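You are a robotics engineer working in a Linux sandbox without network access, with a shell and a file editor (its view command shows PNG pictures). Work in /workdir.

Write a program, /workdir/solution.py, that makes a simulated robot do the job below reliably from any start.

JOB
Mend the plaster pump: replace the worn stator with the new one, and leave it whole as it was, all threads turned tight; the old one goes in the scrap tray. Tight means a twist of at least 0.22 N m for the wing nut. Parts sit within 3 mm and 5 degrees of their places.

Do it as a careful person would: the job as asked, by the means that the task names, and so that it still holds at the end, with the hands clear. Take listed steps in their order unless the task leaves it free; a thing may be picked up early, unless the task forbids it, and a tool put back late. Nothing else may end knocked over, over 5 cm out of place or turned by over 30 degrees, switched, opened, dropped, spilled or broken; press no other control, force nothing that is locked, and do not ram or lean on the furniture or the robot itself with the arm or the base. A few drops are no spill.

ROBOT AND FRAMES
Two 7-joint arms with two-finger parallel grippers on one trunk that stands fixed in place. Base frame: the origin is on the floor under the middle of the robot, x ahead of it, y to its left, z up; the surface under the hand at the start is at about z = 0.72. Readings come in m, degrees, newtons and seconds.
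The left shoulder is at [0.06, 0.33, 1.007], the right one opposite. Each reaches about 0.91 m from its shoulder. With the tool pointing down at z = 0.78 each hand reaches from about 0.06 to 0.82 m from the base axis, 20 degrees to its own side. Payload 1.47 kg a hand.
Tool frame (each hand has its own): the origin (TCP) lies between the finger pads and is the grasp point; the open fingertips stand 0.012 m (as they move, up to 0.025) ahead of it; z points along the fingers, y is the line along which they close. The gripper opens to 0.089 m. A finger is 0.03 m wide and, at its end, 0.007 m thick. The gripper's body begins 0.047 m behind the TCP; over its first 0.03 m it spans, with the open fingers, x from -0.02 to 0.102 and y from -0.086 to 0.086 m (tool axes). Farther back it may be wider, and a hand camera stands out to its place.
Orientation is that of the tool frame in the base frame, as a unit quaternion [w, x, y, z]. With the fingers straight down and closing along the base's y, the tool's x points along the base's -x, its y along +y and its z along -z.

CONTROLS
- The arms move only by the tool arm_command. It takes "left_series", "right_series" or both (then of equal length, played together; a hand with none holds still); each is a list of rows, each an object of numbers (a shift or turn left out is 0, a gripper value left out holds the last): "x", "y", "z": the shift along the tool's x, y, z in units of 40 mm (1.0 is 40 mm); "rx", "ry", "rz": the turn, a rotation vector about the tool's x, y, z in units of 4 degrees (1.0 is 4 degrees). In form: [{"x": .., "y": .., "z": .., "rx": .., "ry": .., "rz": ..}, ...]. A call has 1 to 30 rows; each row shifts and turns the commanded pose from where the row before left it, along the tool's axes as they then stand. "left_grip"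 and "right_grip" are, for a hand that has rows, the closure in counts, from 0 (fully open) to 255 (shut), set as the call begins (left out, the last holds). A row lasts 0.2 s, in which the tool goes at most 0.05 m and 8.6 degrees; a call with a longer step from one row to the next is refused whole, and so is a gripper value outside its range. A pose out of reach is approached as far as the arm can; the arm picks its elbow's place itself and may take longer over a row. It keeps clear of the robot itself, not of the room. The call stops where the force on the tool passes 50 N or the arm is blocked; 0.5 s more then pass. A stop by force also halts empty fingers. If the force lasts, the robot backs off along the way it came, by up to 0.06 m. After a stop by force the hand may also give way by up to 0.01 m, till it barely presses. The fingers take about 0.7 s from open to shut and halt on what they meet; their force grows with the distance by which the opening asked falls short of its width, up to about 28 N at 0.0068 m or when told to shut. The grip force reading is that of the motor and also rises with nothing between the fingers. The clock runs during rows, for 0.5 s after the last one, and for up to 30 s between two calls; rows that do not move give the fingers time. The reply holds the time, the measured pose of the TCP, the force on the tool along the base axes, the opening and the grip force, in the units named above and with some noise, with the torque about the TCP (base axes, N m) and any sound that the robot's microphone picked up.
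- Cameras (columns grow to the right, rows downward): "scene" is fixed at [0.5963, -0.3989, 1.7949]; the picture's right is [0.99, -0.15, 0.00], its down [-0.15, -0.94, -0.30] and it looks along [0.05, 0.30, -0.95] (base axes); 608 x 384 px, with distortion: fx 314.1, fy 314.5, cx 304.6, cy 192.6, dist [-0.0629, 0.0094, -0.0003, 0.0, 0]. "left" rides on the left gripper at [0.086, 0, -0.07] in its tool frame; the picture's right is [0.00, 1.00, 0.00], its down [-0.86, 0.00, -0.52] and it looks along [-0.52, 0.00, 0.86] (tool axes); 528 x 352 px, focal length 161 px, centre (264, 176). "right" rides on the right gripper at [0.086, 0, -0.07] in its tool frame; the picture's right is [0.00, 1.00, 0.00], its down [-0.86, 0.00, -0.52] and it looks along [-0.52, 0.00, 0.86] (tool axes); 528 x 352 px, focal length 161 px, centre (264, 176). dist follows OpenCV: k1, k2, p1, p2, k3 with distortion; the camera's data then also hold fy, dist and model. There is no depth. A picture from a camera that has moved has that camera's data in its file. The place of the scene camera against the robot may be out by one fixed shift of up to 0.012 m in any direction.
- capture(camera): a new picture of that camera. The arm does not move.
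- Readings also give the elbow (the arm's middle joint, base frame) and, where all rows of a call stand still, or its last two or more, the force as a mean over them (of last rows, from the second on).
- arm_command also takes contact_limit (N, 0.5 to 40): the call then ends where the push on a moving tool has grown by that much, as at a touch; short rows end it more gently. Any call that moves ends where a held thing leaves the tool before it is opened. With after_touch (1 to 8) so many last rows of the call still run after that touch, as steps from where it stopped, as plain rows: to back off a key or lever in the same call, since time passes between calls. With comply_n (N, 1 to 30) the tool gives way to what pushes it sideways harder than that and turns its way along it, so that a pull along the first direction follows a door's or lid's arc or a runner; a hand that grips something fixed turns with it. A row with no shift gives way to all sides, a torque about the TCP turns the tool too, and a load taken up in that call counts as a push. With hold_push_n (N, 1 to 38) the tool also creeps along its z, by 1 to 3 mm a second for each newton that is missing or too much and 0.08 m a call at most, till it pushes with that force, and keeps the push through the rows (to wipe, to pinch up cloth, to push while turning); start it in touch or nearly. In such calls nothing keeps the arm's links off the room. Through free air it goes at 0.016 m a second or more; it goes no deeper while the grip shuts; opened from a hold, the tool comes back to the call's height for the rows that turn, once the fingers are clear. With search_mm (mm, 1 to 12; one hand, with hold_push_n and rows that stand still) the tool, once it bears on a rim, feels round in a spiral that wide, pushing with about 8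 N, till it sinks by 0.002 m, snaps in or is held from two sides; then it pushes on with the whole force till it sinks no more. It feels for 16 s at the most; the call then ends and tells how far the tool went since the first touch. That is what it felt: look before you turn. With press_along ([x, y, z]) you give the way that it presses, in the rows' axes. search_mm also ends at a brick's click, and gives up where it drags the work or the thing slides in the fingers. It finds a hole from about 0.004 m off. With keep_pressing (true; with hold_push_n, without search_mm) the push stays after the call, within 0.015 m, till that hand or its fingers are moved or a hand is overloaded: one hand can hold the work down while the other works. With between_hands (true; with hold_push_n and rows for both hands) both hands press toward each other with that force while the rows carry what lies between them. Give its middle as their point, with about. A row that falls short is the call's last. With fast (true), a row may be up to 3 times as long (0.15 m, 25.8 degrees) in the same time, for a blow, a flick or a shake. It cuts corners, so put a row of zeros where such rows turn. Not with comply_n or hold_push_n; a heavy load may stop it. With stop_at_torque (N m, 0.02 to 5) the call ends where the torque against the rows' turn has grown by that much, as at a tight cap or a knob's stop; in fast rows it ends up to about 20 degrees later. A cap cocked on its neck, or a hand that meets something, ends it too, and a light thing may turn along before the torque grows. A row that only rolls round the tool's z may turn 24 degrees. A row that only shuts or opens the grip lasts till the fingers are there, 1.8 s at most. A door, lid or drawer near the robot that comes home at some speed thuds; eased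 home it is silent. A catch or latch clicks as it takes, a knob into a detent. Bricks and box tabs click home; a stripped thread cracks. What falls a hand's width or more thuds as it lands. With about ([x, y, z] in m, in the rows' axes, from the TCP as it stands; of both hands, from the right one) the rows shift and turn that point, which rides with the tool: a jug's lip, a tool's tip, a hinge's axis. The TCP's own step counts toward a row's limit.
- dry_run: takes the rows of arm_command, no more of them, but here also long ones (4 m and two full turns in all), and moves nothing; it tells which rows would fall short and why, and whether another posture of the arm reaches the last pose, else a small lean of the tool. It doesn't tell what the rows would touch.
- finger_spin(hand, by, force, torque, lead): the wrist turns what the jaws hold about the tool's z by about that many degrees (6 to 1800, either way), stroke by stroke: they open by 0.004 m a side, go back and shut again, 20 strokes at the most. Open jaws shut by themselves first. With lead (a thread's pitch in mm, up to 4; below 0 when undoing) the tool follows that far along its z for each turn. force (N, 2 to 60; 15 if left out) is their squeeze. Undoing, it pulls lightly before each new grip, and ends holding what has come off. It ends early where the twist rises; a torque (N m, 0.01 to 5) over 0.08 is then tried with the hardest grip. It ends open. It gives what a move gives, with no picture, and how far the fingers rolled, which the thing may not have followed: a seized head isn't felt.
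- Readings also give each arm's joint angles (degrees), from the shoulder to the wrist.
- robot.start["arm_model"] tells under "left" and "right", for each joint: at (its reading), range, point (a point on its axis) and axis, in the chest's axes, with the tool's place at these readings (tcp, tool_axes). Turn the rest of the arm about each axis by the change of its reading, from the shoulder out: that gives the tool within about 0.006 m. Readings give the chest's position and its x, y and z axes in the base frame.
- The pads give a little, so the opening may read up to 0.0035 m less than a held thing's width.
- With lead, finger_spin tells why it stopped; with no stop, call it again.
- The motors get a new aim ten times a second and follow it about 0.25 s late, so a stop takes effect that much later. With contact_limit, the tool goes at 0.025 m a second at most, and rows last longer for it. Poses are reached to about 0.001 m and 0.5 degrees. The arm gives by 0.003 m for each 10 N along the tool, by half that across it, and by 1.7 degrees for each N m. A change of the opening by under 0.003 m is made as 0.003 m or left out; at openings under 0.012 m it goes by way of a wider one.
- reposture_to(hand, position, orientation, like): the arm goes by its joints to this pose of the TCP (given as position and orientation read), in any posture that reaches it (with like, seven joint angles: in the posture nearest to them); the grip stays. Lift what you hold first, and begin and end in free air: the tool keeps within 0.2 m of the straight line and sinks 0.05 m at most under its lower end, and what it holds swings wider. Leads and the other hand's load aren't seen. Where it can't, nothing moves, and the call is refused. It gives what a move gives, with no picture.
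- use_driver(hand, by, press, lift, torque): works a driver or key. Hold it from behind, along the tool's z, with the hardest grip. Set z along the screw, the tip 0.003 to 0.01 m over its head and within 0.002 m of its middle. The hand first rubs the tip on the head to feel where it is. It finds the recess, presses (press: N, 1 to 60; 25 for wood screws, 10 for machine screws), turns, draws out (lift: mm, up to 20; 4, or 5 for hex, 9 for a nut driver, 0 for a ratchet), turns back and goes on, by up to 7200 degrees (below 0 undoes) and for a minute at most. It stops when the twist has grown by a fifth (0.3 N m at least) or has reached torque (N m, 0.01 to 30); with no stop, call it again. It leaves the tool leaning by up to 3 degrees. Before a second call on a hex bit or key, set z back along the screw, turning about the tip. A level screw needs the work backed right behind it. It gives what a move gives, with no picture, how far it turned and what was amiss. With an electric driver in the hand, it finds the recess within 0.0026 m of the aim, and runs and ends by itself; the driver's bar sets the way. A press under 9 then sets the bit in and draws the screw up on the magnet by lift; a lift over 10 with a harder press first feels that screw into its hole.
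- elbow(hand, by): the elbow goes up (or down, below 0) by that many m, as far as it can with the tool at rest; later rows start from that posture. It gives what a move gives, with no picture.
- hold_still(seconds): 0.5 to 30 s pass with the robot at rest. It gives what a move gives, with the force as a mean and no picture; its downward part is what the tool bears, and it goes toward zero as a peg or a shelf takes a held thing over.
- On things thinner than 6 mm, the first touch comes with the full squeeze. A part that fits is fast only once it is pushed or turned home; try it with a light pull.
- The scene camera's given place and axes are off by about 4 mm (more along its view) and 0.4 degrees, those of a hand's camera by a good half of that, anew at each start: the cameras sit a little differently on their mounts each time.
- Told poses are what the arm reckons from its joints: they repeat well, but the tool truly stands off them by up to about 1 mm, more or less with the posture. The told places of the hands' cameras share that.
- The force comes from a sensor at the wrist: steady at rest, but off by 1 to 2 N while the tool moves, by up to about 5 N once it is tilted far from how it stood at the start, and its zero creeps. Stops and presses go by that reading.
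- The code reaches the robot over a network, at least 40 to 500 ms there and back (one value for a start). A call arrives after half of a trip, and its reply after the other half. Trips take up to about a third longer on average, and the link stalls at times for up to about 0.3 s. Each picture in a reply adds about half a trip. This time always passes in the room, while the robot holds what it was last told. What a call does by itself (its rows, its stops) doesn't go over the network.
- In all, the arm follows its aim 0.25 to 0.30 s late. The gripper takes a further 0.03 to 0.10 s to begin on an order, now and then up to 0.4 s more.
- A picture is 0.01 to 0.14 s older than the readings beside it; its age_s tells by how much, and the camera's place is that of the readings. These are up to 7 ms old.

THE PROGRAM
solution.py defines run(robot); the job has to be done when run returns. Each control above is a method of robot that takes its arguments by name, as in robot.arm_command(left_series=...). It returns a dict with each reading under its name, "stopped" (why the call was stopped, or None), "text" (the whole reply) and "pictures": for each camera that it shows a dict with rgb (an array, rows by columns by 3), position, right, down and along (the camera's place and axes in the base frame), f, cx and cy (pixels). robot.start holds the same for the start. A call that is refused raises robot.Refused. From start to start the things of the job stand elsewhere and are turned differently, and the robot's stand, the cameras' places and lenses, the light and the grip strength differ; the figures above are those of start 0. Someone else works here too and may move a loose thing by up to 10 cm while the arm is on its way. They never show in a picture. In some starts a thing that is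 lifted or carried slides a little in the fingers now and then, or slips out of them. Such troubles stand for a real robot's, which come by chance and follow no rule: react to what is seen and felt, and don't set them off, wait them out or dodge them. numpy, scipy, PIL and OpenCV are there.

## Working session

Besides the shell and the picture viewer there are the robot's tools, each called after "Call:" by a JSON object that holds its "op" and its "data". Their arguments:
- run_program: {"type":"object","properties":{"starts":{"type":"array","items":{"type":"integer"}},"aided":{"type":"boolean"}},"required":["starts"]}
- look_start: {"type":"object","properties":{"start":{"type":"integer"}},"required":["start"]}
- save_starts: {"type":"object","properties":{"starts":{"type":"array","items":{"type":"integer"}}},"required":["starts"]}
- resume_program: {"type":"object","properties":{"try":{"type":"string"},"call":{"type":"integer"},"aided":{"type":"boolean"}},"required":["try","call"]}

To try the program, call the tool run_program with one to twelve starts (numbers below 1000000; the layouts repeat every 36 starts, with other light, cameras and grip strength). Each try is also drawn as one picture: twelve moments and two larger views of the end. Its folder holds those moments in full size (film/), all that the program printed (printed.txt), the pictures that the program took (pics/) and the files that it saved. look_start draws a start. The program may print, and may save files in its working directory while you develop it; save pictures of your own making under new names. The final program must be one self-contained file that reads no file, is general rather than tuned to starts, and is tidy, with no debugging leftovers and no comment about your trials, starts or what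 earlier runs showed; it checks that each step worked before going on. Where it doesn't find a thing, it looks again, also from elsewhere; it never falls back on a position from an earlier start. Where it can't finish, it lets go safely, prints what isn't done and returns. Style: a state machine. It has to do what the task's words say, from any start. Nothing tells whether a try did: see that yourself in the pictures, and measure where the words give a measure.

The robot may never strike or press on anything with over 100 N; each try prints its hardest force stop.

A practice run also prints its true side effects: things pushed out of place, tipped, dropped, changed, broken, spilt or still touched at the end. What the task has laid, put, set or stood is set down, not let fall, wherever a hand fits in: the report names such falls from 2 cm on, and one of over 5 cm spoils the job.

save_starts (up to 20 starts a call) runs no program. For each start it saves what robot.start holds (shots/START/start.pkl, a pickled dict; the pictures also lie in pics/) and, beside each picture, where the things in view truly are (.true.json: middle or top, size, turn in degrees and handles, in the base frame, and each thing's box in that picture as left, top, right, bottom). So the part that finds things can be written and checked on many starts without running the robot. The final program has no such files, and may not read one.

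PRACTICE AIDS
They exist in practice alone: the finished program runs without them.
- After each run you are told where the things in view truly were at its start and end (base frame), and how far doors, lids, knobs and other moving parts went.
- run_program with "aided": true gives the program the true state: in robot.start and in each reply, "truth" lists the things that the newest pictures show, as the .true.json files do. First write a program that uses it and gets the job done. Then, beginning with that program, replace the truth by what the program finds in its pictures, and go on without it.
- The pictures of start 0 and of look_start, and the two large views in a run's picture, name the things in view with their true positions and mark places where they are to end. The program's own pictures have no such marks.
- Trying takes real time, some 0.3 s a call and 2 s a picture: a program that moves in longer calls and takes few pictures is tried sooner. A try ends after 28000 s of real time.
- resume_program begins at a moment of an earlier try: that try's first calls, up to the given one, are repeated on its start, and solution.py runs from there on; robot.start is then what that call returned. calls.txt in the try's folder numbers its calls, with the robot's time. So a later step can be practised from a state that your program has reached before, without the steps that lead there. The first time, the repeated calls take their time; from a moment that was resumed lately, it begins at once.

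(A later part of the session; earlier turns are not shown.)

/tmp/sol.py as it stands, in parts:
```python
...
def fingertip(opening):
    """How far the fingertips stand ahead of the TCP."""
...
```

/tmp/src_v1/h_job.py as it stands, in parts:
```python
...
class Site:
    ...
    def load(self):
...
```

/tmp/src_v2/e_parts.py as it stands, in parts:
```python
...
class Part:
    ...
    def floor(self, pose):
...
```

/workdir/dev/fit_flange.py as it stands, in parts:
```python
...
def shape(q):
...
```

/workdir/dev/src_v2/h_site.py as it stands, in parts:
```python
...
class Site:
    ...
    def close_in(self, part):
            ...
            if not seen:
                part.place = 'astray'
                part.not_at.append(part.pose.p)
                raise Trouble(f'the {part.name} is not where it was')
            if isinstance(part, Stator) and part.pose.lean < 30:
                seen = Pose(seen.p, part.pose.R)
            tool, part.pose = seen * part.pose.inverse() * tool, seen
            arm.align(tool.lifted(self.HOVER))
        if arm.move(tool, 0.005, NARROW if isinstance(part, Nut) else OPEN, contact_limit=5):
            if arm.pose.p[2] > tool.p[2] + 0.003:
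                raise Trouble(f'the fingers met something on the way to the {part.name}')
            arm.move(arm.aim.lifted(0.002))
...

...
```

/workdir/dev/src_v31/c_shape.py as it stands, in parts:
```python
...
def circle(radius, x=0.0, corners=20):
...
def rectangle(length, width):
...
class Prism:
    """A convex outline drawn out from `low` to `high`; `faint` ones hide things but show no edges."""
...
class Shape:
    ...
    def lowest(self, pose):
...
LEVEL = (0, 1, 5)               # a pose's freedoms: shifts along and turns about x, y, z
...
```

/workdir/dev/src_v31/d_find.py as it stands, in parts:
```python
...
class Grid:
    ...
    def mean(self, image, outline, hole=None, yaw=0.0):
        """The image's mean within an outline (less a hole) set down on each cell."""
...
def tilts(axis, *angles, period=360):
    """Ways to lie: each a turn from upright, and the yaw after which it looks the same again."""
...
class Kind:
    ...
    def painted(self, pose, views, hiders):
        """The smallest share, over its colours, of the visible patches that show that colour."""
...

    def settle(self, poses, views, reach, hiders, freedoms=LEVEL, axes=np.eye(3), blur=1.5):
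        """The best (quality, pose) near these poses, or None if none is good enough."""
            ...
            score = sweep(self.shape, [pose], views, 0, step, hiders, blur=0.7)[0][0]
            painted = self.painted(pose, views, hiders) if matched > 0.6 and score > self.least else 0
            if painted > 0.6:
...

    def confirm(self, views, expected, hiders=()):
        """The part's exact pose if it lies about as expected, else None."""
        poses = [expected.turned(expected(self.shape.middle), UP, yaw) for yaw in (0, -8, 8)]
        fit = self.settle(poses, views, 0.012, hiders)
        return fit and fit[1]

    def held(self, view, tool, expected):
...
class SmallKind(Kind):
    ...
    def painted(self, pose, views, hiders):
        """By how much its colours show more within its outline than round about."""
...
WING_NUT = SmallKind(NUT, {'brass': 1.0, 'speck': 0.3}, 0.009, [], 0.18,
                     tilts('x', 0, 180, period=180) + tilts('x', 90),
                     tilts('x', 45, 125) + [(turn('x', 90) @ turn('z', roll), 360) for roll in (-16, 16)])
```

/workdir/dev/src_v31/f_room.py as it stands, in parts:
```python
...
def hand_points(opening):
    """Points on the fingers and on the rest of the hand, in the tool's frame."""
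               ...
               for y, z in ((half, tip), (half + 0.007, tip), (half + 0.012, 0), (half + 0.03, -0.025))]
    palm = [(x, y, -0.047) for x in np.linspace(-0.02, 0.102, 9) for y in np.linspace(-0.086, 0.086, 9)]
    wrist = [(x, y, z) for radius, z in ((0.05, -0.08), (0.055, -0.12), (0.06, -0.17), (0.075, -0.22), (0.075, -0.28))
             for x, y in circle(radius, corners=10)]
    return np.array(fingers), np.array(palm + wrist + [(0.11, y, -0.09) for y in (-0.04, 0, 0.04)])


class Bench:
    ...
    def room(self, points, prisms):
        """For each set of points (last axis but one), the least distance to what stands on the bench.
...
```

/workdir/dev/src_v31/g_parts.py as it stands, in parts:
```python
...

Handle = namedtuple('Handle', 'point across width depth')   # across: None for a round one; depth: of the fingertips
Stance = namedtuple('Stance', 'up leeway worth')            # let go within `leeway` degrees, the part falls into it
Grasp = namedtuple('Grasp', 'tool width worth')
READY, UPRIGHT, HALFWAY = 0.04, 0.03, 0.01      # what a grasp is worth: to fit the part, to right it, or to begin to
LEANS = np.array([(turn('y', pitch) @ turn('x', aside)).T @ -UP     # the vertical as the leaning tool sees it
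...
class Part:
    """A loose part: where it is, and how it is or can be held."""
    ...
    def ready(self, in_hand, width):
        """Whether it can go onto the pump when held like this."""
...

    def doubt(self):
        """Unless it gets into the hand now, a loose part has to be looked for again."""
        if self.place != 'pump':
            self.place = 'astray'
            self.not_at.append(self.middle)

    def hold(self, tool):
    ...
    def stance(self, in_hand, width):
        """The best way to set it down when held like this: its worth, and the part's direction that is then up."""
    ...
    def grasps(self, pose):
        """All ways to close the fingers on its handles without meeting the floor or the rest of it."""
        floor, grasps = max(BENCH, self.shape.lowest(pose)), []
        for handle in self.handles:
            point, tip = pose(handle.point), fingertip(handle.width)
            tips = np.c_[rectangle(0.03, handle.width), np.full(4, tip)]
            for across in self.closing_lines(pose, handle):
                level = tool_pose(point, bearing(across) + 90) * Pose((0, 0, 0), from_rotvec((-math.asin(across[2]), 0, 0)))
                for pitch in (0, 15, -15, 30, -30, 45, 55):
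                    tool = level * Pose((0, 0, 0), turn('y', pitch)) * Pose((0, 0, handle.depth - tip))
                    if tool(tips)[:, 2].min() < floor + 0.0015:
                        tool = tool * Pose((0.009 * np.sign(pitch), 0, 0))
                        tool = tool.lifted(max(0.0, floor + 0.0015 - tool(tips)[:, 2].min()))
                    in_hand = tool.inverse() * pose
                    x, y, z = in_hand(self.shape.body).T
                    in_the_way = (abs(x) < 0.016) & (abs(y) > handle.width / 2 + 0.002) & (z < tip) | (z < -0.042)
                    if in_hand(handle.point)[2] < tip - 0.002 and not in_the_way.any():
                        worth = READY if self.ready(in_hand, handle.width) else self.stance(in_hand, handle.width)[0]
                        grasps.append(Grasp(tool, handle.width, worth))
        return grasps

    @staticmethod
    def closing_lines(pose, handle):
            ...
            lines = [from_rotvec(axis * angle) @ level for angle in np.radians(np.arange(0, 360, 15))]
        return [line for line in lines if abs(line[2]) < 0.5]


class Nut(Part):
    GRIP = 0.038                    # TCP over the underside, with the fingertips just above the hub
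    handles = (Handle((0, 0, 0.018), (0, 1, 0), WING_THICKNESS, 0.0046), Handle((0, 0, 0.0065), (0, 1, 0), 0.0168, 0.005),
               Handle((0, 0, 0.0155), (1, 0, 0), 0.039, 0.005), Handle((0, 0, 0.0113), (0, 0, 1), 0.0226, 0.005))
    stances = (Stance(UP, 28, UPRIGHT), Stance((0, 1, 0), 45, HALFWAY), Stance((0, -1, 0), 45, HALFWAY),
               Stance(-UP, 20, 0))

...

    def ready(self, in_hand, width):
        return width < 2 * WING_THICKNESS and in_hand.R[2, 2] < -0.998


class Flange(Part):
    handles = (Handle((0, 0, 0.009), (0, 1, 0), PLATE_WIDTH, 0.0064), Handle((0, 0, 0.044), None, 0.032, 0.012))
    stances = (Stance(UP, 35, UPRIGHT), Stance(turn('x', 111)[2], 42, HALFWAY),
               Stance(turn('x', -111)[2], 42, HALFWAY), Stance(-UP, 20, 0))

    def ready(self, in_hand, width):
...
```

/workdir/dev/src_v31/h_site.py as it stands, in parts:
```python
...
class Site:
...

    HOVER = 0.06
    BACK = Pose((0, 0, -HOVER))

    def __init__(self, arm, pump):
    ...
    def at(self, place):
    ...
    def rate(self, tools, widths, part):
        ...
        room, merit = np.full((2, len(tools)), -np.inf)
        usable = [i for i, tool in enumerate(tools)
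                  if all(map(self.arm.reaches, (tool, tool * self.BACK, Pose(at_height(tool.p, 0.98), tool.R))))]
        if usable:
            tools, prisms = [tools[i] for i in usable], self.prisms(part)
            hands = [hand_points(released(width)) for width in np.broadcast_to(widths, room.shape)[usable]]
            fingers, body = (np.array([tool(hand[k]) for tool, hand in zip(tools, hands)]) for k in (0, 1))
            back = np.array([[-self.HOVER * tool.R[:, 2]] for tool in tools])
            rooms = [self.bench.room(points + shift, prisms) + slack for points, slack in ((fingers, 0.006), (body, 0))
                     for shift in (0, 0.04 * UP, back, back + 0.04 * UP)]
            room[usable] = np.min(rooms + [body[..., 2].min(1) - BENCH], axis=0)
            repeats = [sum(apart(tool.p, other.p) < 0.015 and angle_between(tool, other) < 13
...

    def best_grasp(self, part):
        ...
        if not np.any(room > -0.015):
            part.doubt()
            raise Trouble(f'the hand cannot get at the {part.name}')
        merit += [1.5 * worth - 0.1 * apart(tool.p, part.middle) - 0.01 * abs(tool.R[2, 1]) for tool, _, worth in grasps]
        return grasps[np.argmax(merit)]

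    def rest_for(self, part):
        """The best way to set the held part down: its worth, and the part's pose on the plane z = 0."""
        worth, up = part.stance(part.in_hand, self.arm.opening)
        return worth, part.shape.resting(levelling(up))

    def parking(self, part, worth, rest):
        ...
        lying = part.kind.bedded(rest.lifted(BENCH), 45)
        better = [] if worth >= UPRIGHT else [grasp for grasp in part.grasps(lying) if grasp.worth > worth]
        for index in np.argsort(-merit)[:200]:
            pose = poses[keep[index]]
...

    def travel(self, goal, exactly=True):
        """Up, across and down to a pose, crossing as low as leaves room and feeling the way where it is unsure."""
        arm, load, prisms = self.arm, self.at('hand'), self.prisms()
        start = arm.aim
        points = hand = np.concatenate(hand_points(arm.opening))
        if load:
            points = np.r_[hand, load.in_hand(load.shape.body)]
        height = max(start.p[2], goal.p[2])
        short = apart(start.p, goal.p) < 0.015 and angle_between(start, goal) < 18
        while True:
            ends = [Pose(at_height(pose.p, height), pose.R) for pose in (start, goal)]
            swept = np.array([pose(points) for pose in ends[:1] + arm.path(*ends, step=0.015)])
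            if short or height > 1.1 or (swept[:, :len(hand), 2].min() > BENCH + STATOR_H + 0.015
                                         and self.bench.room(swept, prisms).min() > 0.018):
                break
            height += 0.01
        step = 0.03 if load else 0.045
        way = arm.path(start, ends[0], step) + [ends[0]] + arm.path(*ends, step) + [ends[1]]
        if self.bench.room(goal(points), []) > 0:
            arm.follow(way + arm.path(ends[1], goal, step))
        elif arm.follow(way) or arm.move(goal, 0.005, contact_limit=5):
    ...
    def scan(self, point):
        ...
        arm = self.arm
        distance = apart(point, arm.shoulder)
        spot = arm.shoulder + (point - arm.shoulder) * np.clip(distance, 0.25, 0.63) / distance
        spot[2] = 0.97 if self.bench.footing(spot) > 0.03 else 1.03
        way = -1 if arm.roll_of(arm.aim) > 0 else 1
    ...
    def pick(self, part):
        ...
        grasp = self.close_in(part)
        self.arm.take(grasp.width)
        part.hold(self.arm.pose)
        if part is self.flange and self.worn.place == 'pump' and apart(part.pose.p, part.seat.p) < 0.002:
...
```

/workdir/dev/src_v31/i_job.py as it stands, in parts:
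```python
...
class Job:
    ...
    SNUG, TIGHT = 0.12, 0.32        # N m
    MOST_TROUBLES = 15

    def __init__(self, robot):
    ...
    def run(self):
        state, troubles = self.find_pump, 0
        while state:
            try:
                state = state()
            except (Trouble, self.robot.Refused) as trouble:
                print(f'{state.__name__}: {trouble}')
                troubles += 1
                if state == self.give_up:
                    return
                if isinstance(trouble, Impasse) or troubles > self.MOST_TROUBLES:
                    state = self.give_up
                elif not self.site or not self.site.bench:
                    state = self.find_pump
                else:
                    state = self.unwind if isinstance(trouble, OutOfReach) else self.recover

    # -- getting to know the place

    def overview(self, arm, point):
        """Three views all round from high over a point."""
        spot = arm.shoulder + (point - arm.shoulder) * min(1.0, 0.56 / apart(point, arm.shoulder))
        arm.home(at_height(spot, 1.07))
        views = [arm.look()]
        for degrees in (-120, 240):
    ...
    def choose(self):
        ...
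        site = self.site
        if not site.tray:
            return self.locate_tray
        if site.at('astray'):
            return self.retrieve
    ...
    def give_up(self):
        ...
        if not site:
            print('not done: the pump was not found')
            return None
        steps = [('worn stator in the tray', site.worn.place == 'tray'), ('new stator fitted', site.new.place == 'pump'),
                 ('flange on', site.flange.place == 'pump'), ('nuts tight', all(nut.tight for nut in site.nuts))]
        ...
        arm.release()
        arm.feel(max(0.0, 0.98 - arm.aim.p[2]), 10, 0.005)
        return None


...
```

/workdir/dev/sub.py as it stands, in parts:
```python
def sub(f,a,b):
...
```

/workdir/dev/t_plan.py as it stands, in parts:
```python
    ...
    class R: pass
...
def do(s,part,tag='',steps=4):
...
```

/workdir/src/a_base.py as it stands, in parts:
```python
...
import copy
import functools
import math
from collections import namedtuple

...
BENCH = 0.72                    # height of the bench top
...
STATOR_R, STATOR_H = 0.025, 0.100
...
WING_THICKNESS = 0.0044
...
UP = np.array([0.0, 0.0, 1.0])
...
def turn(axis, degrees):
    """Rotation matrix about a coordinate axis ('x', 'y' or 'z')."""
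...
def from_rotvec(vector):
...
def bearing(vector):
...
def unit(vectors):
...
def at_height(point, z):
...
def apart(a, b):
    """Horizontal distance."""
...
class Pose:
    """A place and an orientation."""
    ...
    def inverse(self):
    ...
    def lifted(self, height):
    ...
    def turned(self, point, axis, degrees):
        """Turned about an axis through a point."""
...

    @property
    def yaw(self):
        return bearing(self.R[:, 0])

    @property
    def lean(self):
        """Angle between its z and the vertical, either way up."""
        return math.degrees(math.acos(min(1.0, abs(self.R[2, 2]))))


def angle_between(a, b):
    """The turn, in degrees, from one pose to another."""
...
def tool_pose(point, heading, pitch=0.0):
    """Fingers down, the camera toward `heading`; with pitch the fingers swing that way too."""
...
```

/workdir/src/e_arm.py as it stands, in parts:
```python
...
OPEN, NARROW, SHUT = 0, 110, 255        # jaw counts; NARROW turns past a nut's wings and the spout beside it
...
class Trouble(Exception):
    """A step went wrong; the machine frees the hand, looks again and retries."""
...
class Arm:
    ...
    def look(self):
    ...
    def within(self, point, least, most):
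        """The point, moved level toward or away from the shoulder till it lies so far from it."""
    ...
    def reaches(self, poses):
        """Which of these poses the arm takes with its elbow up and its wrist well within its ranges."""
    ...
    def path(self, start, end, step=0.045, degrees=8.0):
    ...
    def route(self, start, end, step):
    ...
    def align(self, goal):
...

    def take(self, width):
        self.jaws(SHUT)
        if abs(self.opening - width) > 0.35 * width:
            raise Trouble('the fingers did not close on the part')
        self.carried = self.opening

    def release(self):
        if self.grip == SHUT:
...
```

```bash
cd /workdir/dev; python3 - <<'E'
from sub import sub
# --- columns
sub('c_shape.py','''    @property
    def is_ledge(self):''','''    @property
    def column(self):
        """All from its top down to the bench, and stout enough not to pass between the points of the hand."""
        plan = self.corners[:, :2]
        plan = np.r_[plan, plan.mean(0) + circle(0.012, corners=8)].astype(np.float32)
        return Prism(cv2.approxPolyDP(cv2.convexHull(plan), 0.0005, True)[:, 0].astype(float), BENCH, self.top)

    @property
    def is_ledge(self):''')
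sub('f_room.py','''    palm = [(x, y, -0.047) for x in np.linspace(-0.02, 0.102, 9) for y in np.linspace(-0.086, 0.086, 9)]
    wrist = [(x, y, z) for radius, z in ((0.05, -0.08), (0.055, -0.12), (0.06, -0.17), (0.075, -0.22), (0.075, -0.28))
             for x, y in circle(radius, corners=10)]
''','''    palm = [(x, y, z) for x in np.linspace(-0.02, 0.102, 8) for y in np.linspace(-0.086, 0.086, 11)
            for z in (-0.047, -0.075) if z > -0.05 or abs(y) > 0.08 or not 0 > x - 0.1 > -0.11]
    wrist = [(x, y, z) for z in (-0.08, -0.1, -0.125, -0.15, -0.18, -0.22, -0.28)
             for x, y in circle(np.interp(-z, (0.1, 0.17, 0.22), (0.047, 0.06, 0.075)), corners=12)]
''')
sub('h_site.py','''        usable = [i for i, tool in enumerate(tools)
                  if all(map(self.arm.reaches, (tool, tool * self.BACK, Pose(at_height(tool.p, 0.98), tool.R))))]
        if usable:
            tools, prisms = [tools[i] for i in usable], self.prisms(part)
''','''        stages = [stage for tool in tools for stage in (tool, tool * self.BACK, Pose(at_height(tool.p, self.HIGH), tool.R))]
        usable = np.flatnonzero(self.arm.reaches(stages).reshape(-1, 3).all(1))
        if len(usable):
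            tools, prisms = [tools[i] for i in usable], self.prisms(part)
''')
sub('h_site.py','''            rooms = [self.bench.room(points + shift, prisms) + slack for points, slack in ((fingers, 0.006), (body, 0))
                     for shift in (0, 0.04 * UP, back, back + 0.04 * UP)]
''','''            columns = [prism.column for prism in prisms]
            rooms = [self.bench.room(fingers + shift, prisms) + 0.006 for shift in (0, 0.04 * UP, back, back + 0.04 * UP)]
            rooms += [self.bench.room(body + shift, columns) for shift in (0, back)]
''')
sub('h_site.py','''    HOVER = 0.06
''','''    HOVER = 0.06
    HIGH = 0.98                     # the hand clears the pump at this height, loaded or not
''')
sub('h_site.py','''        better = [] if worth >= UPRIGHT else [grasp for grasp in part.grasps(lying) if grasp.worth > worth]
''','''        better = [grasp for grasp in part.grasps(lying) if grasp.worth > worth and not grasp.twist]
''')
sub('h_site.py','''        arm, load, prisms = self.arm, self.at('hand'), self.prisms()
        start = arm.aim
        points = hand = np.concatenate(hand_points(arm.opening))
        if load:
            points = np.r_[hand, load.in_hand(load.shape.body)]
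        height = max(start.p[2], goal.p[2])
        short = apart(start.p, goal.p) < 0.015 and angle_between(start, goal) < 18
        while True:
            ends = [Pose(at_height(pose.p, height), pose.R) for pose in (start, goal)]
            swept = np.array([pose(points) for pose in ends[:1] + arm.path(*ends, step=0.015)])
            if short or height > 1.1 or (swept[:, :len(hand), 2].min() > BENCH + STATOR_H + 0.015
                                         and self.bench.room(swept, prisms).min() > 0.018):
                break
            height += 0.01
        step = 0.03 if load else 0.045
        way = arm.path(start, ends[0], step) + [ends[0]] + arm.path(*ends, step) + [ends[1]]
        if self.bench.room(goal(points), []) > 0:
''','''        arm, load, columns = self.arm, self.at('hand'), [prism.column for prism in self.prisms()]
        start, step = arm.aim, 0.03 if load else 0.045
        points = hand = np.concatenate(hand_points(arm.opening))
        if load:
            points = np.r_[hand, load.in_hand(load.shape.body)]
        short = apart(start.p, goal.p) < 0.015 and angle_between(start, goal) < 18
        for height in np.arange(min(max(start.p[2], goal.p[2]), self.HIGH), 1.1, 0.01):
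            ends = [Pose(at_height(pose.p, max(height, pose.p[2])), pose.R) for pose in (start, goal)]
            across = arm.path(*ends, step) if short else arm.route(*ends, step)
            swept = np.array([pose(points) for pose in ends[:1] + across])
            swept = np.r_[swept, (swept[1:] + swept[:-1]) / 2]
            if short or (swept[:, :len(hand), 2].min() > BENCH + STATOR_H + 0.015
                         and self.bench.room(swept, columns).min() > 0.016):
                break
        way = arm.path(start, ends[0], step) + [ends[0]] + across + [ends[1]]
        if self.bench.room(goal(points), columns) > 0.012:
''')
sub('h_site.py','''        distance = apart(point, arm.shoulder)
        spot = arm.shoulder + (point - arm.shoulder) * np.clip(distance, 0.25, 0.63) / distance
''','''        spot = arm.within(point, 0.28, 0.63)
''')
sub('i_job.py','''        spot = arm.shoulder + (point - arm.shoulder) * min(1.0, 0.56 / apart(point, arm.shoulder))
        arm.home(at_height(spot, 1.07))
''','''        arm.home(at_height(arm.within(point, 0.28, 0.56), 1.07))
''')
# --- doubts
sub('g_parts.py','''    def doubt(self):
        """Unless it gets into the hand now, a loose part has to be looked for again."""
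        if self.place != 'pump':
            self.place = 'astray'
            self.not_at.append(self.middle)
''','''    def missed(self, how):
        """The trouble to raise when it is not to be had where it was thought to be."""
        if self.place != 'pump':
            self.place = 'astray'
            self.not_at.append(self.middle)
        return Trouble(f'the {self.name} {how}')
''')
sub('h_site.py','''            part.doubt()
            raise Trouble(f'the hand cannot get at the {part.name}')
        merit += [1.5 * worth - 0.1 * apart(tool.p, part.middle) - 0.01 * abs(tool.R[2, 1]) for tool, _, worth in grasps]
''','''            raise part.missed('lies where the hand cannot get at it')
        merit += [1.5 * worth - 0.1 * apart(tool.p, part.middle) - 0.01 * abs(tool.R[2, 1]) - 0.0004 * abs(twist)
                  for tool, _, _, twist, worth in grasps]
''')
sub('h_site.py','''            part.doubt()
            seen = part.kind.confirm([arm.look()], part.pose, self.prisms(part))
            if not seen:
                raise Trouble(f'the {part.name} is not where it was')
            if isinstance(part, Stator) and part.stands:
                seen = Pose(seen.p, part.pose.R)
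            tool, part.pose = seen * part.pose.inverse() * tool, seen
            arm.align(tool * self.BACK)
''','''            part.place = 'astray'
            seen = part.kind.confirm([arm.look()], part.pose, self.prisms(part))
            if not seen:
                raise part.missed('is not where it was')
            if isinstance(part, Stator) and part.stands:
                seen = Pose(seen.p, part.pose.R)
            tool = seen * part.pose.inverse() * tool
            part.pose = tool * grasp.in_hand
            arm.align(tool * self.BACK)
''')
sub('h_site.py','''        self.arm.take(grasp.width)
''','''        if not self.arm.take(grasp.width):
            raise part.missed('was not caught by the fingers')
''')
sub('e_arm.py','''    def take(self, width):
        self.jaws(SHUT)
        if abs(self.opening - width) > 0.35 * width:
            raise Trouble('the fingers did not close on the part')
        self.carried = self.opening
''','''    def take(self, width):
        """Shut the jaws; True if they hold something about so wide."""
        self.jaws(SHUT)
        if abs(self.opening - width) < 0.35 * width:
            self.carried = self.opening
        return bool(self.carried)
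''')
# --- grasps
sub('g_parts.py','''Handle = namedtuple('Handle', 'point across width depth')   # across: None for a round one; depth: of the fingertips
Stance = namedtuple('Stance', 'up leeway worth')            # let go within `leeway` degrees, the part falls into it
Grasp = namedtuple('Grasp', 'tool width worth')
''','''# A handle's `across` is None if it is round; the fingertips go `depth` past its point. The fingers may close
# on it askew by one of its `twists`, and so turn the part. Let go within `leeway` of a stance, a part falls into it.
Handle = namedtuple('Handle', 'point across width depth twists', defaults=[(0,)])
Stance = namedtuple('Stance', 'up leeway worth')
Grasp = namedtuple('Grasp', 'tool in_hand width twist worth')
''')
sub('g_parts.py','''        floor, grasps = max(BENCH, self.shape.lowest(pose)), []
        for handle in self.handles:
            point, tip = pose(handle.point), fingertip(handle.width)
            tips = np.c_[rectangle(0.03, handle.width), np.full(4, tip)]
            for across in self.closing_lines(pose, handle):
                level = tool_pose(point, bearing(across) + 90) * Pose((0, 0, 0), from_rotvec((-math.asin(across[2]), 0, 0)))
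                for pitch in (0, 15, -15, 30, -30, 45, 55):
                    tool = level * Pose((0, 0, 0), turn('y', pitch)) * Pose((0, 0, handle.depth - tip))
                    if tool(tips)[:, 2].min() < floor + 0.0015:
                        tool = tool * Pose((0.009 * np.sign(pitch), 0, 0))
                        tool = tool.lifted(max(0.0, floor + 0.0015 - tool(tips)[:, 2].min()))
                    in_hand = tool.inverse() * pose
                    x, y, z = in_hand(self.shape.body).T
                    in_the_way = (abs(x) < 0.016) & (abs(y) > handle.width / 2 + 0.002) & (z < tip) | (z < -0.042)
                    if in_hand(handle.point)[2] < tip - 0.002 and not in_the_way.any():
                        worth = READY if self.ready(in_hand, handle.width) else self.stance(in_hand, handle.width)[0]
                        grasps.append(Grasp(tool, handle.width, worth))
        return grasps
''','''        floor, grasps = max(BENCH, self.shape.lowest(pose)) + 0.001, []
        for handle in self.handles:
            point, tip = pose(handle.point), fingertip(handle.width)
            tips = np.c_[rectangle(0.03, handle.width), np.full(4, tip)]
            for across, pitch in itertools.product(self.closing_lines(pose, handle), (0, 15, -15, 30, -30, 45, 55)):
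                lean = from_rotvec((-math.asin(across[2]), 0, 0)) @ turn('y', pitch)
                tool = tool_pose(point, bearing(across) + 90) * Pose(lean[:, 2] * (handle.depth - tip), lean)
                if tool(tips)[:, 2].min() < floor:
                    tool = tool * Pose((0.009 * np.sign(pitch), 0, 0))
                    tool = tool.lifted(max(0.0, floor - tool(tips)[:, 2].min()))
                in_hand = tool.inverse() * pose
                x, y, z = in_hand(self.shape.body).T
                in_the_way = (abs(x) < 0.016) & (abs(y) > handle.width / 2 + 0.002) & (z < tip) | (z < -0.042)
                if in_hand(handle.point)[2] < tip - 0.002 and not in_the_way.any():
                    worth = READY if self.ready(in_hand, handle.width) else self.stance(in_hand, handle.width)[0]
                    grasps += [Grasp(tool.turned(point, UP, twist), in_hand, handle.width, twist, worth)
                               for twist in handle.twists]
        return grasps
''')
sub('g_parts.py','''    handles = (Handle((0, 0, 0.018), (0, 1, 0), WING_THICKNESS, 0.0046), Handle((0, 0, 0.0065), (0, 1, 0), 0.0168, 0.005),
               Handle((0, 0, 0.0155), (1, 0, 0), 0.039, 0.005), Handle((0, 0, 0.0113), (0, 0, 1), 0.0226, 0.005))
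''','''    handles = (Handle((0, 0, 0.018), (0, 1, 0), WING_THICKNESS, 0.0046, (0, -28, 28)),
               Handle((0, 0, 0.0065), (0, 1, 0), 0.0168, 0.005),
               Handle((0, 0, 0.0155), (1, 0, 0), 0.039, 0.009),
               Handle((0, 0, 0.0113), (0, 0, 1), 0.028, 0.009, (0, -22, 22, -45, 45)))
''')
sub('g_parts.py','''        return width < 2 * WING_THICKNESS and in_hand.R[2, 2] < -0.998
''','''        return width < 2 * WING_THICKNESS and in_hand.R[2, 2] < -0.998

    @staticmethod
    def closing_lines(pose, handle):
        """It is so low that both fingertips have to go down to the floor."""
        lines = Part.closing_lines(pose, handle)
        return lines if handle.width == WING_THICKNESS else [unit(line * (1, 1, 0)) for line in lines]
''')
sub('g_parts.py','''abs(line[2]) < 0.5]''','''abs(line[2]) < 0.51]''')
sub('a_base.py','import functools\n','import functools\nimport itertools\n')
# --- confirm
sub('d_find.py','''    def settle(self, poses, views, reach, hiders, freedoms=LEVEL, axes=np.eye(3), blur=1.5):''','''    def settle(self, poses, views, reach, hiders, freedoms=LEVEL, axes=np.eye(3), blur=1.5, trust=0.0):''')
sub('d_find.py','''            painted = self.painted(pose, views, hiders) if matched''','''            painted = max(trust, self.painted(pose, views, hiders)) if matched''')
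sub('d_find.py','''        """The part's exact pose if it lies about as expected, else None."""
        poses = [expected.turned(expected(self.shape.middle), UP, yaw) for yaw in (0, -8, 8)]
        fit = self.settle(poses, views, 0.012, hiders)
        return fit and fit[1]
''','''        """The part's exact pose if it lies about as expected, else None; right on the spot, its edges will do."""
        poses = [expected.turned(expected(self.shape.middle), UP, yaw) for yaw in (0, -8, 8)]
        fits = self.settle(poses, views, 0.012, hiders), self.settle([expected], views, 0, hiders, trust=1.0)
        return max(filter(None, fits), key=lambda fit: fit[0], default=(0, None))[1]
''')
sub('d_find.py','''                     tilts('x', 0, 180, period=180) + tilts('x', 90),
                     tilts('x', 45, 125) + [(turn('x', 90) @ turn('z', roll), 360) for roll in (-16, 16)])''','''                     tilts('x', 0, 180, period=180) + tilts('x', 120)
                     + [(turn('x', 90) @ turn('z', roll), 360) for roll in (-16, 0, 16)], tilts('x', 45))''')
# --- job
sub('i_job.py','''    MOST_TROUBLES = 15
''','''    MOST_TROUBLES, MOST_STEPS = 24, 240
''')
sub('i_job.py','''        state, troubles = self.find_pump, 0
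        while state:
            try:
                state = state()
            except (Trouble, self.robot.Refused) as trouble:
                print(f'{state.__name__}: {trouble}')
                troubles += 1
                if state == self.give_up:
                    return
                if isinstance(trouble, Impasse) or troubles > self.MOST_TROUBLES:
                    state = self.give_up
                elif not self.site or not self.site.bench:
                    state = self.find_pump
                else:
                    state = self.unwind if isinstance(trouble, OutOfReach) else self.recover
''','''        state, troubles = self.find_pump, 0
        for _ in range(self.MOST_STEPS):
            try:
                state = state()
                if not state:
                    return
            except (Trouble, self.robot.Refused) as trouble:
                print(f'{state.__name__}: {trouble}')
                troubles += 1
                if isinstance(trouble, Impasse) or troubles > self.MOST_TROUBLES:
                    break
                if not self.site or not self.site.bench:
                    state = self.find_pump
                else:
                    state = self.unwind if isinstance(trouble, OutOfReach) else self.recover
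        with contextlib.suppress(Trouble, self.robot.Refused):
            self.give_up()
''')
sub('i_job.py','''        if not site.tray:
            return self.locate_tray
''','''        if self.arm.contorted:
            return self.unwind
        if not site.tray:
            return self.locate_tray
''')
sub('i_job.py','''            print('not done: the pump was not found')
            return None
''','''            print('not done: the pump was not found')
            return
''')
sub('i_job.py','''        arm.feel(max(0.0, 0.98 - arm.aim.p[2]), 10, 0.005)
        return None
''','''        arm.feel(max(0.0, site.HIGH - arm.aim.p[2]), 10, 0.005)
''')
E
python3 t_conf.py 021_start27:219 021_start27:229 021_start27:259 021_start27:273 021_start27:308 021_start25:256 021_start25:287 021_start32:113 021_start31:193; time python3 t_plan.py 019_start13
```

```text
021_start27:219 wing nut belief [0.61  0.118 0.728] yaw -126 tilt 90 truth ([0.608, 0.119, 0.728], 54.0, 90) -> (array([0.61 , 0.119, 0.728]), -123) m0.82 s0.33 p0.93
021_start27:229 wing nut belief [0.61  0.118 0.728] yaw -125 tilt 90 truth ([0.608, 0.119, 0.728], 54.0, 90) -> (array([0.61 , 0.119, 0.728]), -124) m0.83 s0.30 p0.98
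021_start27:259 wing nut belief [0.568 0.242 0.728] yaw 88 tilt 90 truth ([0.567, 0.242, 0.728], -91.0, 90) -> (array([0.568, 0.242, 0.728]), 94) m0.68 s0.37 p1.79
021_start27:273 wing nut belief [0.569 0.237 0.728] yaw 92 tilt 90 truth ([0.568, 0.237, 0.728], -89.0, 90) -> (array([0.569, 0.237, 0.728]), 98) m0.74 s0.38 p1.80
021_start27:308 wing nut belief [0.574 0.246 0.728] yaw 99 tilt 90 truth ([0.577, 0.244, 0.728], -88.0, 120) -> None m0.54 s0.04 p1.19
021_start25:256 wing nut belief [ 0.609 -0.202  0.732] yaw 169 tilt 0 truth ([0.609, -0.201, 0.731], -11.0, 0) -> (array([ 0.609, -0.201,  0.732]), 168) m0.81 s0.39 p0.03
021_start25:287 wing nut belief [ 0.645 -0.043  0.728] yaw -23 tilt 90 truth ([0.609, -0.201, 0.731], -11.0, 0) -> None m0.46 s0.13 p0.37
021_start32:113 wing nut belief [0.46  0.289 0.728] yaw 61 tilt 90 truth ([0.462, 0.288, 0.728], 60.0, 90) -> (array([0.461, 0.289, 0.728]), 66) m0.73 s0.40 p1.72
021_start31:193 wing nut belief [0.614 0.089 0.732] yaw -60 tilt 0 truth ([0.605, 0.075, 0.731], -75.0, 0) -> None m0.12 s0.07 p-0.49
nominal wing nut tilt 0: w 0.004 worth 0.04 lean 0 roll -28 room 16 tcp [ 0  0 38] -> 0.03 at [ 0.05 -0.12] tilt 0 lean 0 side 0 roll -97 0.9s
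nominal wing nut tilt 0: w 0.004 worth 0.04 lean 0 roll -18 room 16 tcp [ 0  0 38] -> 0.03 at [-0.02 -0.17] tilt 0 lean 0 side 0 roll 20 0.8s
nominal flange tilt 0: w 0.062 worth 0.04 lean 0 roll -63 room 24 tcp [ 0  0 23] -> 0.03 at [ 0.12 -0.17] tilt 0 lean 0 side -0 roll 2 0.6s
nominal worn stator tilt 0: w 0.050 worth 0.04 lean 15 roll -48 room 13 tcp [ 0  0 85] -> 0.03 at [-0.23  0.1 ] tilt 0 lean 15 side -0 roll 6 0.8s
nominal new stator tilt 0: w 0.050 worth 0.04 lean 15 roll -3 room 23 tcp [ 0  0 85] -> 0.03 at [-0.13 -0.2 ] tilt 0 lean 15 side -0 roll -50 0.8s
y0 wing nut tilt 90: w 0.039 worth 0.03 lean 0 roll -96 room 18 tcp [ 0 16 16] -> 0.03 at [ 0.27 -0.25] tilt 25 lean 65 side 0 roll -75 0.4s
y0 wing nut tilt 0: w 0.004 worth 0.04 lean 0 roll 17 room 30 tcp [ 0  0 38] 0.0s
y100 wing nut tilt 90: w 0.028 worth 0.01 lean 0 roll -87 room 19 tcp [ 0 17 11] -> 0.01 at [ 0.05 -0.11] tilt 90 lean 0 side 0 roll 143 0.6s
y100 wing nut tilt 90: w 0.039 worth 0.03 lean 0 roll -126 room 18 tcp [ 0 16 16] -> 0.03 at [ 0.27 -0.25] tilt 25 lean 65 side -0 roll -75 0.5s
y100 wing nut tilt 0: w 0.004 worth 0.04 lean 0 roll 17 room 30 tcp [ 0  0 38] 0.0s
y220 wing nut tilt 90: w 0.039 worth 0.03 lean 0 roll 123 room 21 tcp [ 0 16 16] -> 0.03 at [ 0.27 -0.25] tilt 25 lean 65 side -0 roll -75 0.4s
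y220 wing nut tilt 0: w 0.004 worth 0.04 lean 0 roll 17 room 30 tcp [ 0  0 38] 0.0s
y0 wing nut tilt 180: w 0.039 worth 0.00 lean 0 roll -97 room 18 tcp [ 0  0 -2] -> 0.00 at [ 0.03 -0.1 ] tilt 180 lean 0 side 0 roll -130 0.7s
y0 wing nut tilt 180: w 0.039 worth 0.00 lean 0 roll -130 room 18 tcp [ 0  0 -2] -> 0.00 at [ 0.02 -0.1 ] tilt 180 lean 0 side -0 roll -130 0.7s
y0 wing nut tilt 180: w 0.039 worth 0.00 lean 0 roll -130 room 18 tcp [ 0  0 -2] -> 0.00 at [ 0.05 -0.12] tilt 180 lean 0 side -0 roll 133 0.6s
y0 wing nut tilt 180: w 0.039 worth 0.01 lean 45 roll -47 room 17 tcp [ 0  4 -5] -> 0.01 at [-0.15  0.08] tilt 135 lean 0 side 0 roll -3 0.6s
y100 wing nut tilt 180: w 0.017 worth 0.00 lean 0 roll -87 room 29 tcp [  0   0 -13] -> 0.00 at [-0.15  0.08] tilt 180 lean 0 side -0 roll 57 0.7s
y100 wing nut tilt 180: w 0.017 worth 0.00 lean 0 roll 57 room 21 tcp [  0   0 -13] -> 0.00 at [-0.15  0.08] tilt 180 lean 0 side 0 roll 55 0.7s
y100 wing nut tilt 180: w 0.017 worth 0.00 lean 0 roll 55 room 21 tcp [  0   0 -13] -> 0.00 at [-0.15  0.08] tilt 180 lean 0 side -0 roll 57 0.7s
y100 wing nut tilt 180: w 0.017 worth 0.00 lean 0 roll 57 room 21 tcp [  0   0 -13] -> 0.00 at [-0.15  0.08] tilt 180 lean 0 side 0 roll 57 0.7s
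y220 wing nut tilt 180: w 0.039 worth 0.01 lean 45 roll -57 room 17 tcp [ 0  4 -5] -> 0.01 at [-0.15  0.08] tilt 135 lean 0 side -0 roll -3 0.6s
y220 wing nut tilt 120: w 0.039 worth 0.01 lean 0 roll -3 room 23 tcp [ 0 16  6] -> 0.01 at [ 0.06 -0.12] tilt 120 lean 0 side -0 roll -37 0.6s
y220 wing nut tilt 120: w 0.039 worth 0.01 lean 0 roll -37 room 18 tcp [ 0 16  6] -> 0.01 at [ 0.06 -0.12] tilt 120 lean 0 side -0 roll -37 0.6s
y220 wing nut tilt 120: w 0.039 worth 0.01 lean 0 roll -37 room 18 tcp [ 0 16  6] -> 0.01 at [ 0.06 -0.12] tilt 120 lean 0 side 0 roll -37 0.6s
y0 flange tilt 111: w 0.032 worth 0.03 lean 15 roll -86 room 14 tcp [ 0 12 43] -> 0.03 at [ 0.14 -0.15] tilt 31 lean 65 side 0 roll -58 0.4s
y0 flange tilt 0: w 0.062 worth 0.04 lean 0 roll 32 room 18 tcp [ 0  0 23] 0.1s
y100 flange tilt 111: w 0.032 worth 0.03 lean 15 roll 12 room 34 tcp [ 0 12 43] -> 0.03 at [ 0.14 -0.15] tilt 31 lean 65 side -0 roll -58 0.4s
y100 flange tilt 0: w 0.062 worth 0.04 lean 0 roll 32 room 18 tcp [ 0  0 23] 0.1s
y220 flange tilt 111: w 0.032 worth 0.03 lean 15 roll 131 room 26 tcp [ 0 12 43] -> 0.03 at [ 0.14 -0.15] tilt 31 lean 65 side 0 roll -58 0.5s
y220 flange tilt 0: w 0.062 worth 0.04 lean 0 roll 32 room 18 tcp [ 0  0 23] 0.1s
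y0 flange tilt 180: w 0.062 worth 0.01 lean 0 roll 2 room 38 tcp [ 0  0 -5] -> 0.01 at [ 0.16 -0.16] tilt 140 lean 40 side 40 roll 4 0.5s
y0 flange tilt 111: w 0.032 worth 0.03 lean 15 roll -83 room 14 tcp [ 0 12 43] -> 0.03 at [ 0.14 -0.15] tilt 31 lean 65 side -0 roll -58 0.4s
y0 flange tilt 0: w 0.062 worth 0.04 lean 0 roll 32 room 18 tcp [ 0  0 23] 0.1s
y100 flange tilt 180: w 0.062 worth 0.01 lean 0 roll -78 room 40 tcp [ 0  0 -5] -> 0.01 at [ 0.14 -0.18] tilt 140 lean 40 side -40 roll 34 0.4s
y100 flange tilt 111: w 0.032 worth 0.03 lean 15 roll 121 room 26 tcp [ 0 12 43] -> 0.03 at [ 0.14 -0.15] tilt 31 lean 65 side 0 roll -58 0.4s
y100 flange tilt 0: w 0.062 worth 0.04 lean 0 roll 32 room 18 tcp [ 0  0 23] 0.1s
y220 flange tilt 180: w 0.062 worth 0.01 lean 0 roll 42 room 39 tcp [ 0  0 -5] -> 0.01 at [ 0.14 -0.18] tilt 140 lean 40 side -40 roll 34 0.4s
y220 flange tilt 111: w 0.032 worth 0.03 lean 15 roll 121 room 26 tcp [ 0 12 43] -> 0.03 at [ 0.14 -0.15] tilt 31 lean 65 side 0 roll -58 0.5s
y220 flange tilt 0: w 0.062 worth 0.04 lean 0 roll 32 room 18 tcp [ 0  0 23] 0.1s
y0 new stator tilt 90: w 0.050 worth 0.03 lean 33 roll -22 room 23 tcp [-9  1 23] -> 0.03 at [-0.2  -0.23] tilt 0 lean 60 side 0 roll -74 0.8s
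y0 new stator tilt 0: w 0.050 worth 0.04 lean 0 roll -0 room 40 tcp [ 0  0 85] 0.2s
y100 new stator tilt 90: w 0.050 worth 0.03 lean 30 roll 84 room 29 tcp [-4  0 23] -> 0.03 at [-0.1 -0.2] tilt 0 lean 60 side 0 roll -76 0.8s
y100 new stator tilt 0: w 0.050 worth 0.04 lean 0 roll -2 room 39 tcp [ 0  0 85] 0.2s
y220 new stator tilt 90: w 0.050 worth 0.03 lean 33 roll 21 room 16 tcp [-9  1 77] -> 0.03 at [-0.1 -0.2] tilt 0 lean 60 side 0 roll -32 0.8s
y220 new stator tilt 0: w 0.050 worth 0.04 lean 0 roll -2 room 39 tcp [ 0  0 85] 0.2s
y0 worn stator tilt 90: w 0.050 worth 0.03 lean 0 roll -39 room 21 tcp [ 0  0 50] -> 0.03 at [ 0.2  -0.24] tilt 90 lean 0 side -0 roll -16 0.6s
y100 worn stator tilt 90: w 0.050 worth 0.03 lean 0 roll -119 room 21 tcp [ 0  0 50] -> 0.03 at [-0.18  0.09] tilt 90 lean 0 side 0 roll -99 0.6s
y220 worn stator tilt 90: w 0.050 worth 0.03 lean 0 roll 1 room 34 tcp [ 0  0 50] -> 0.03 at [-0.18  0.09] tilt 90 lean 0 side 0 roll -99 0.5s
real	0m23.618s
user	0m36.453s
sys	0m0.122s
```

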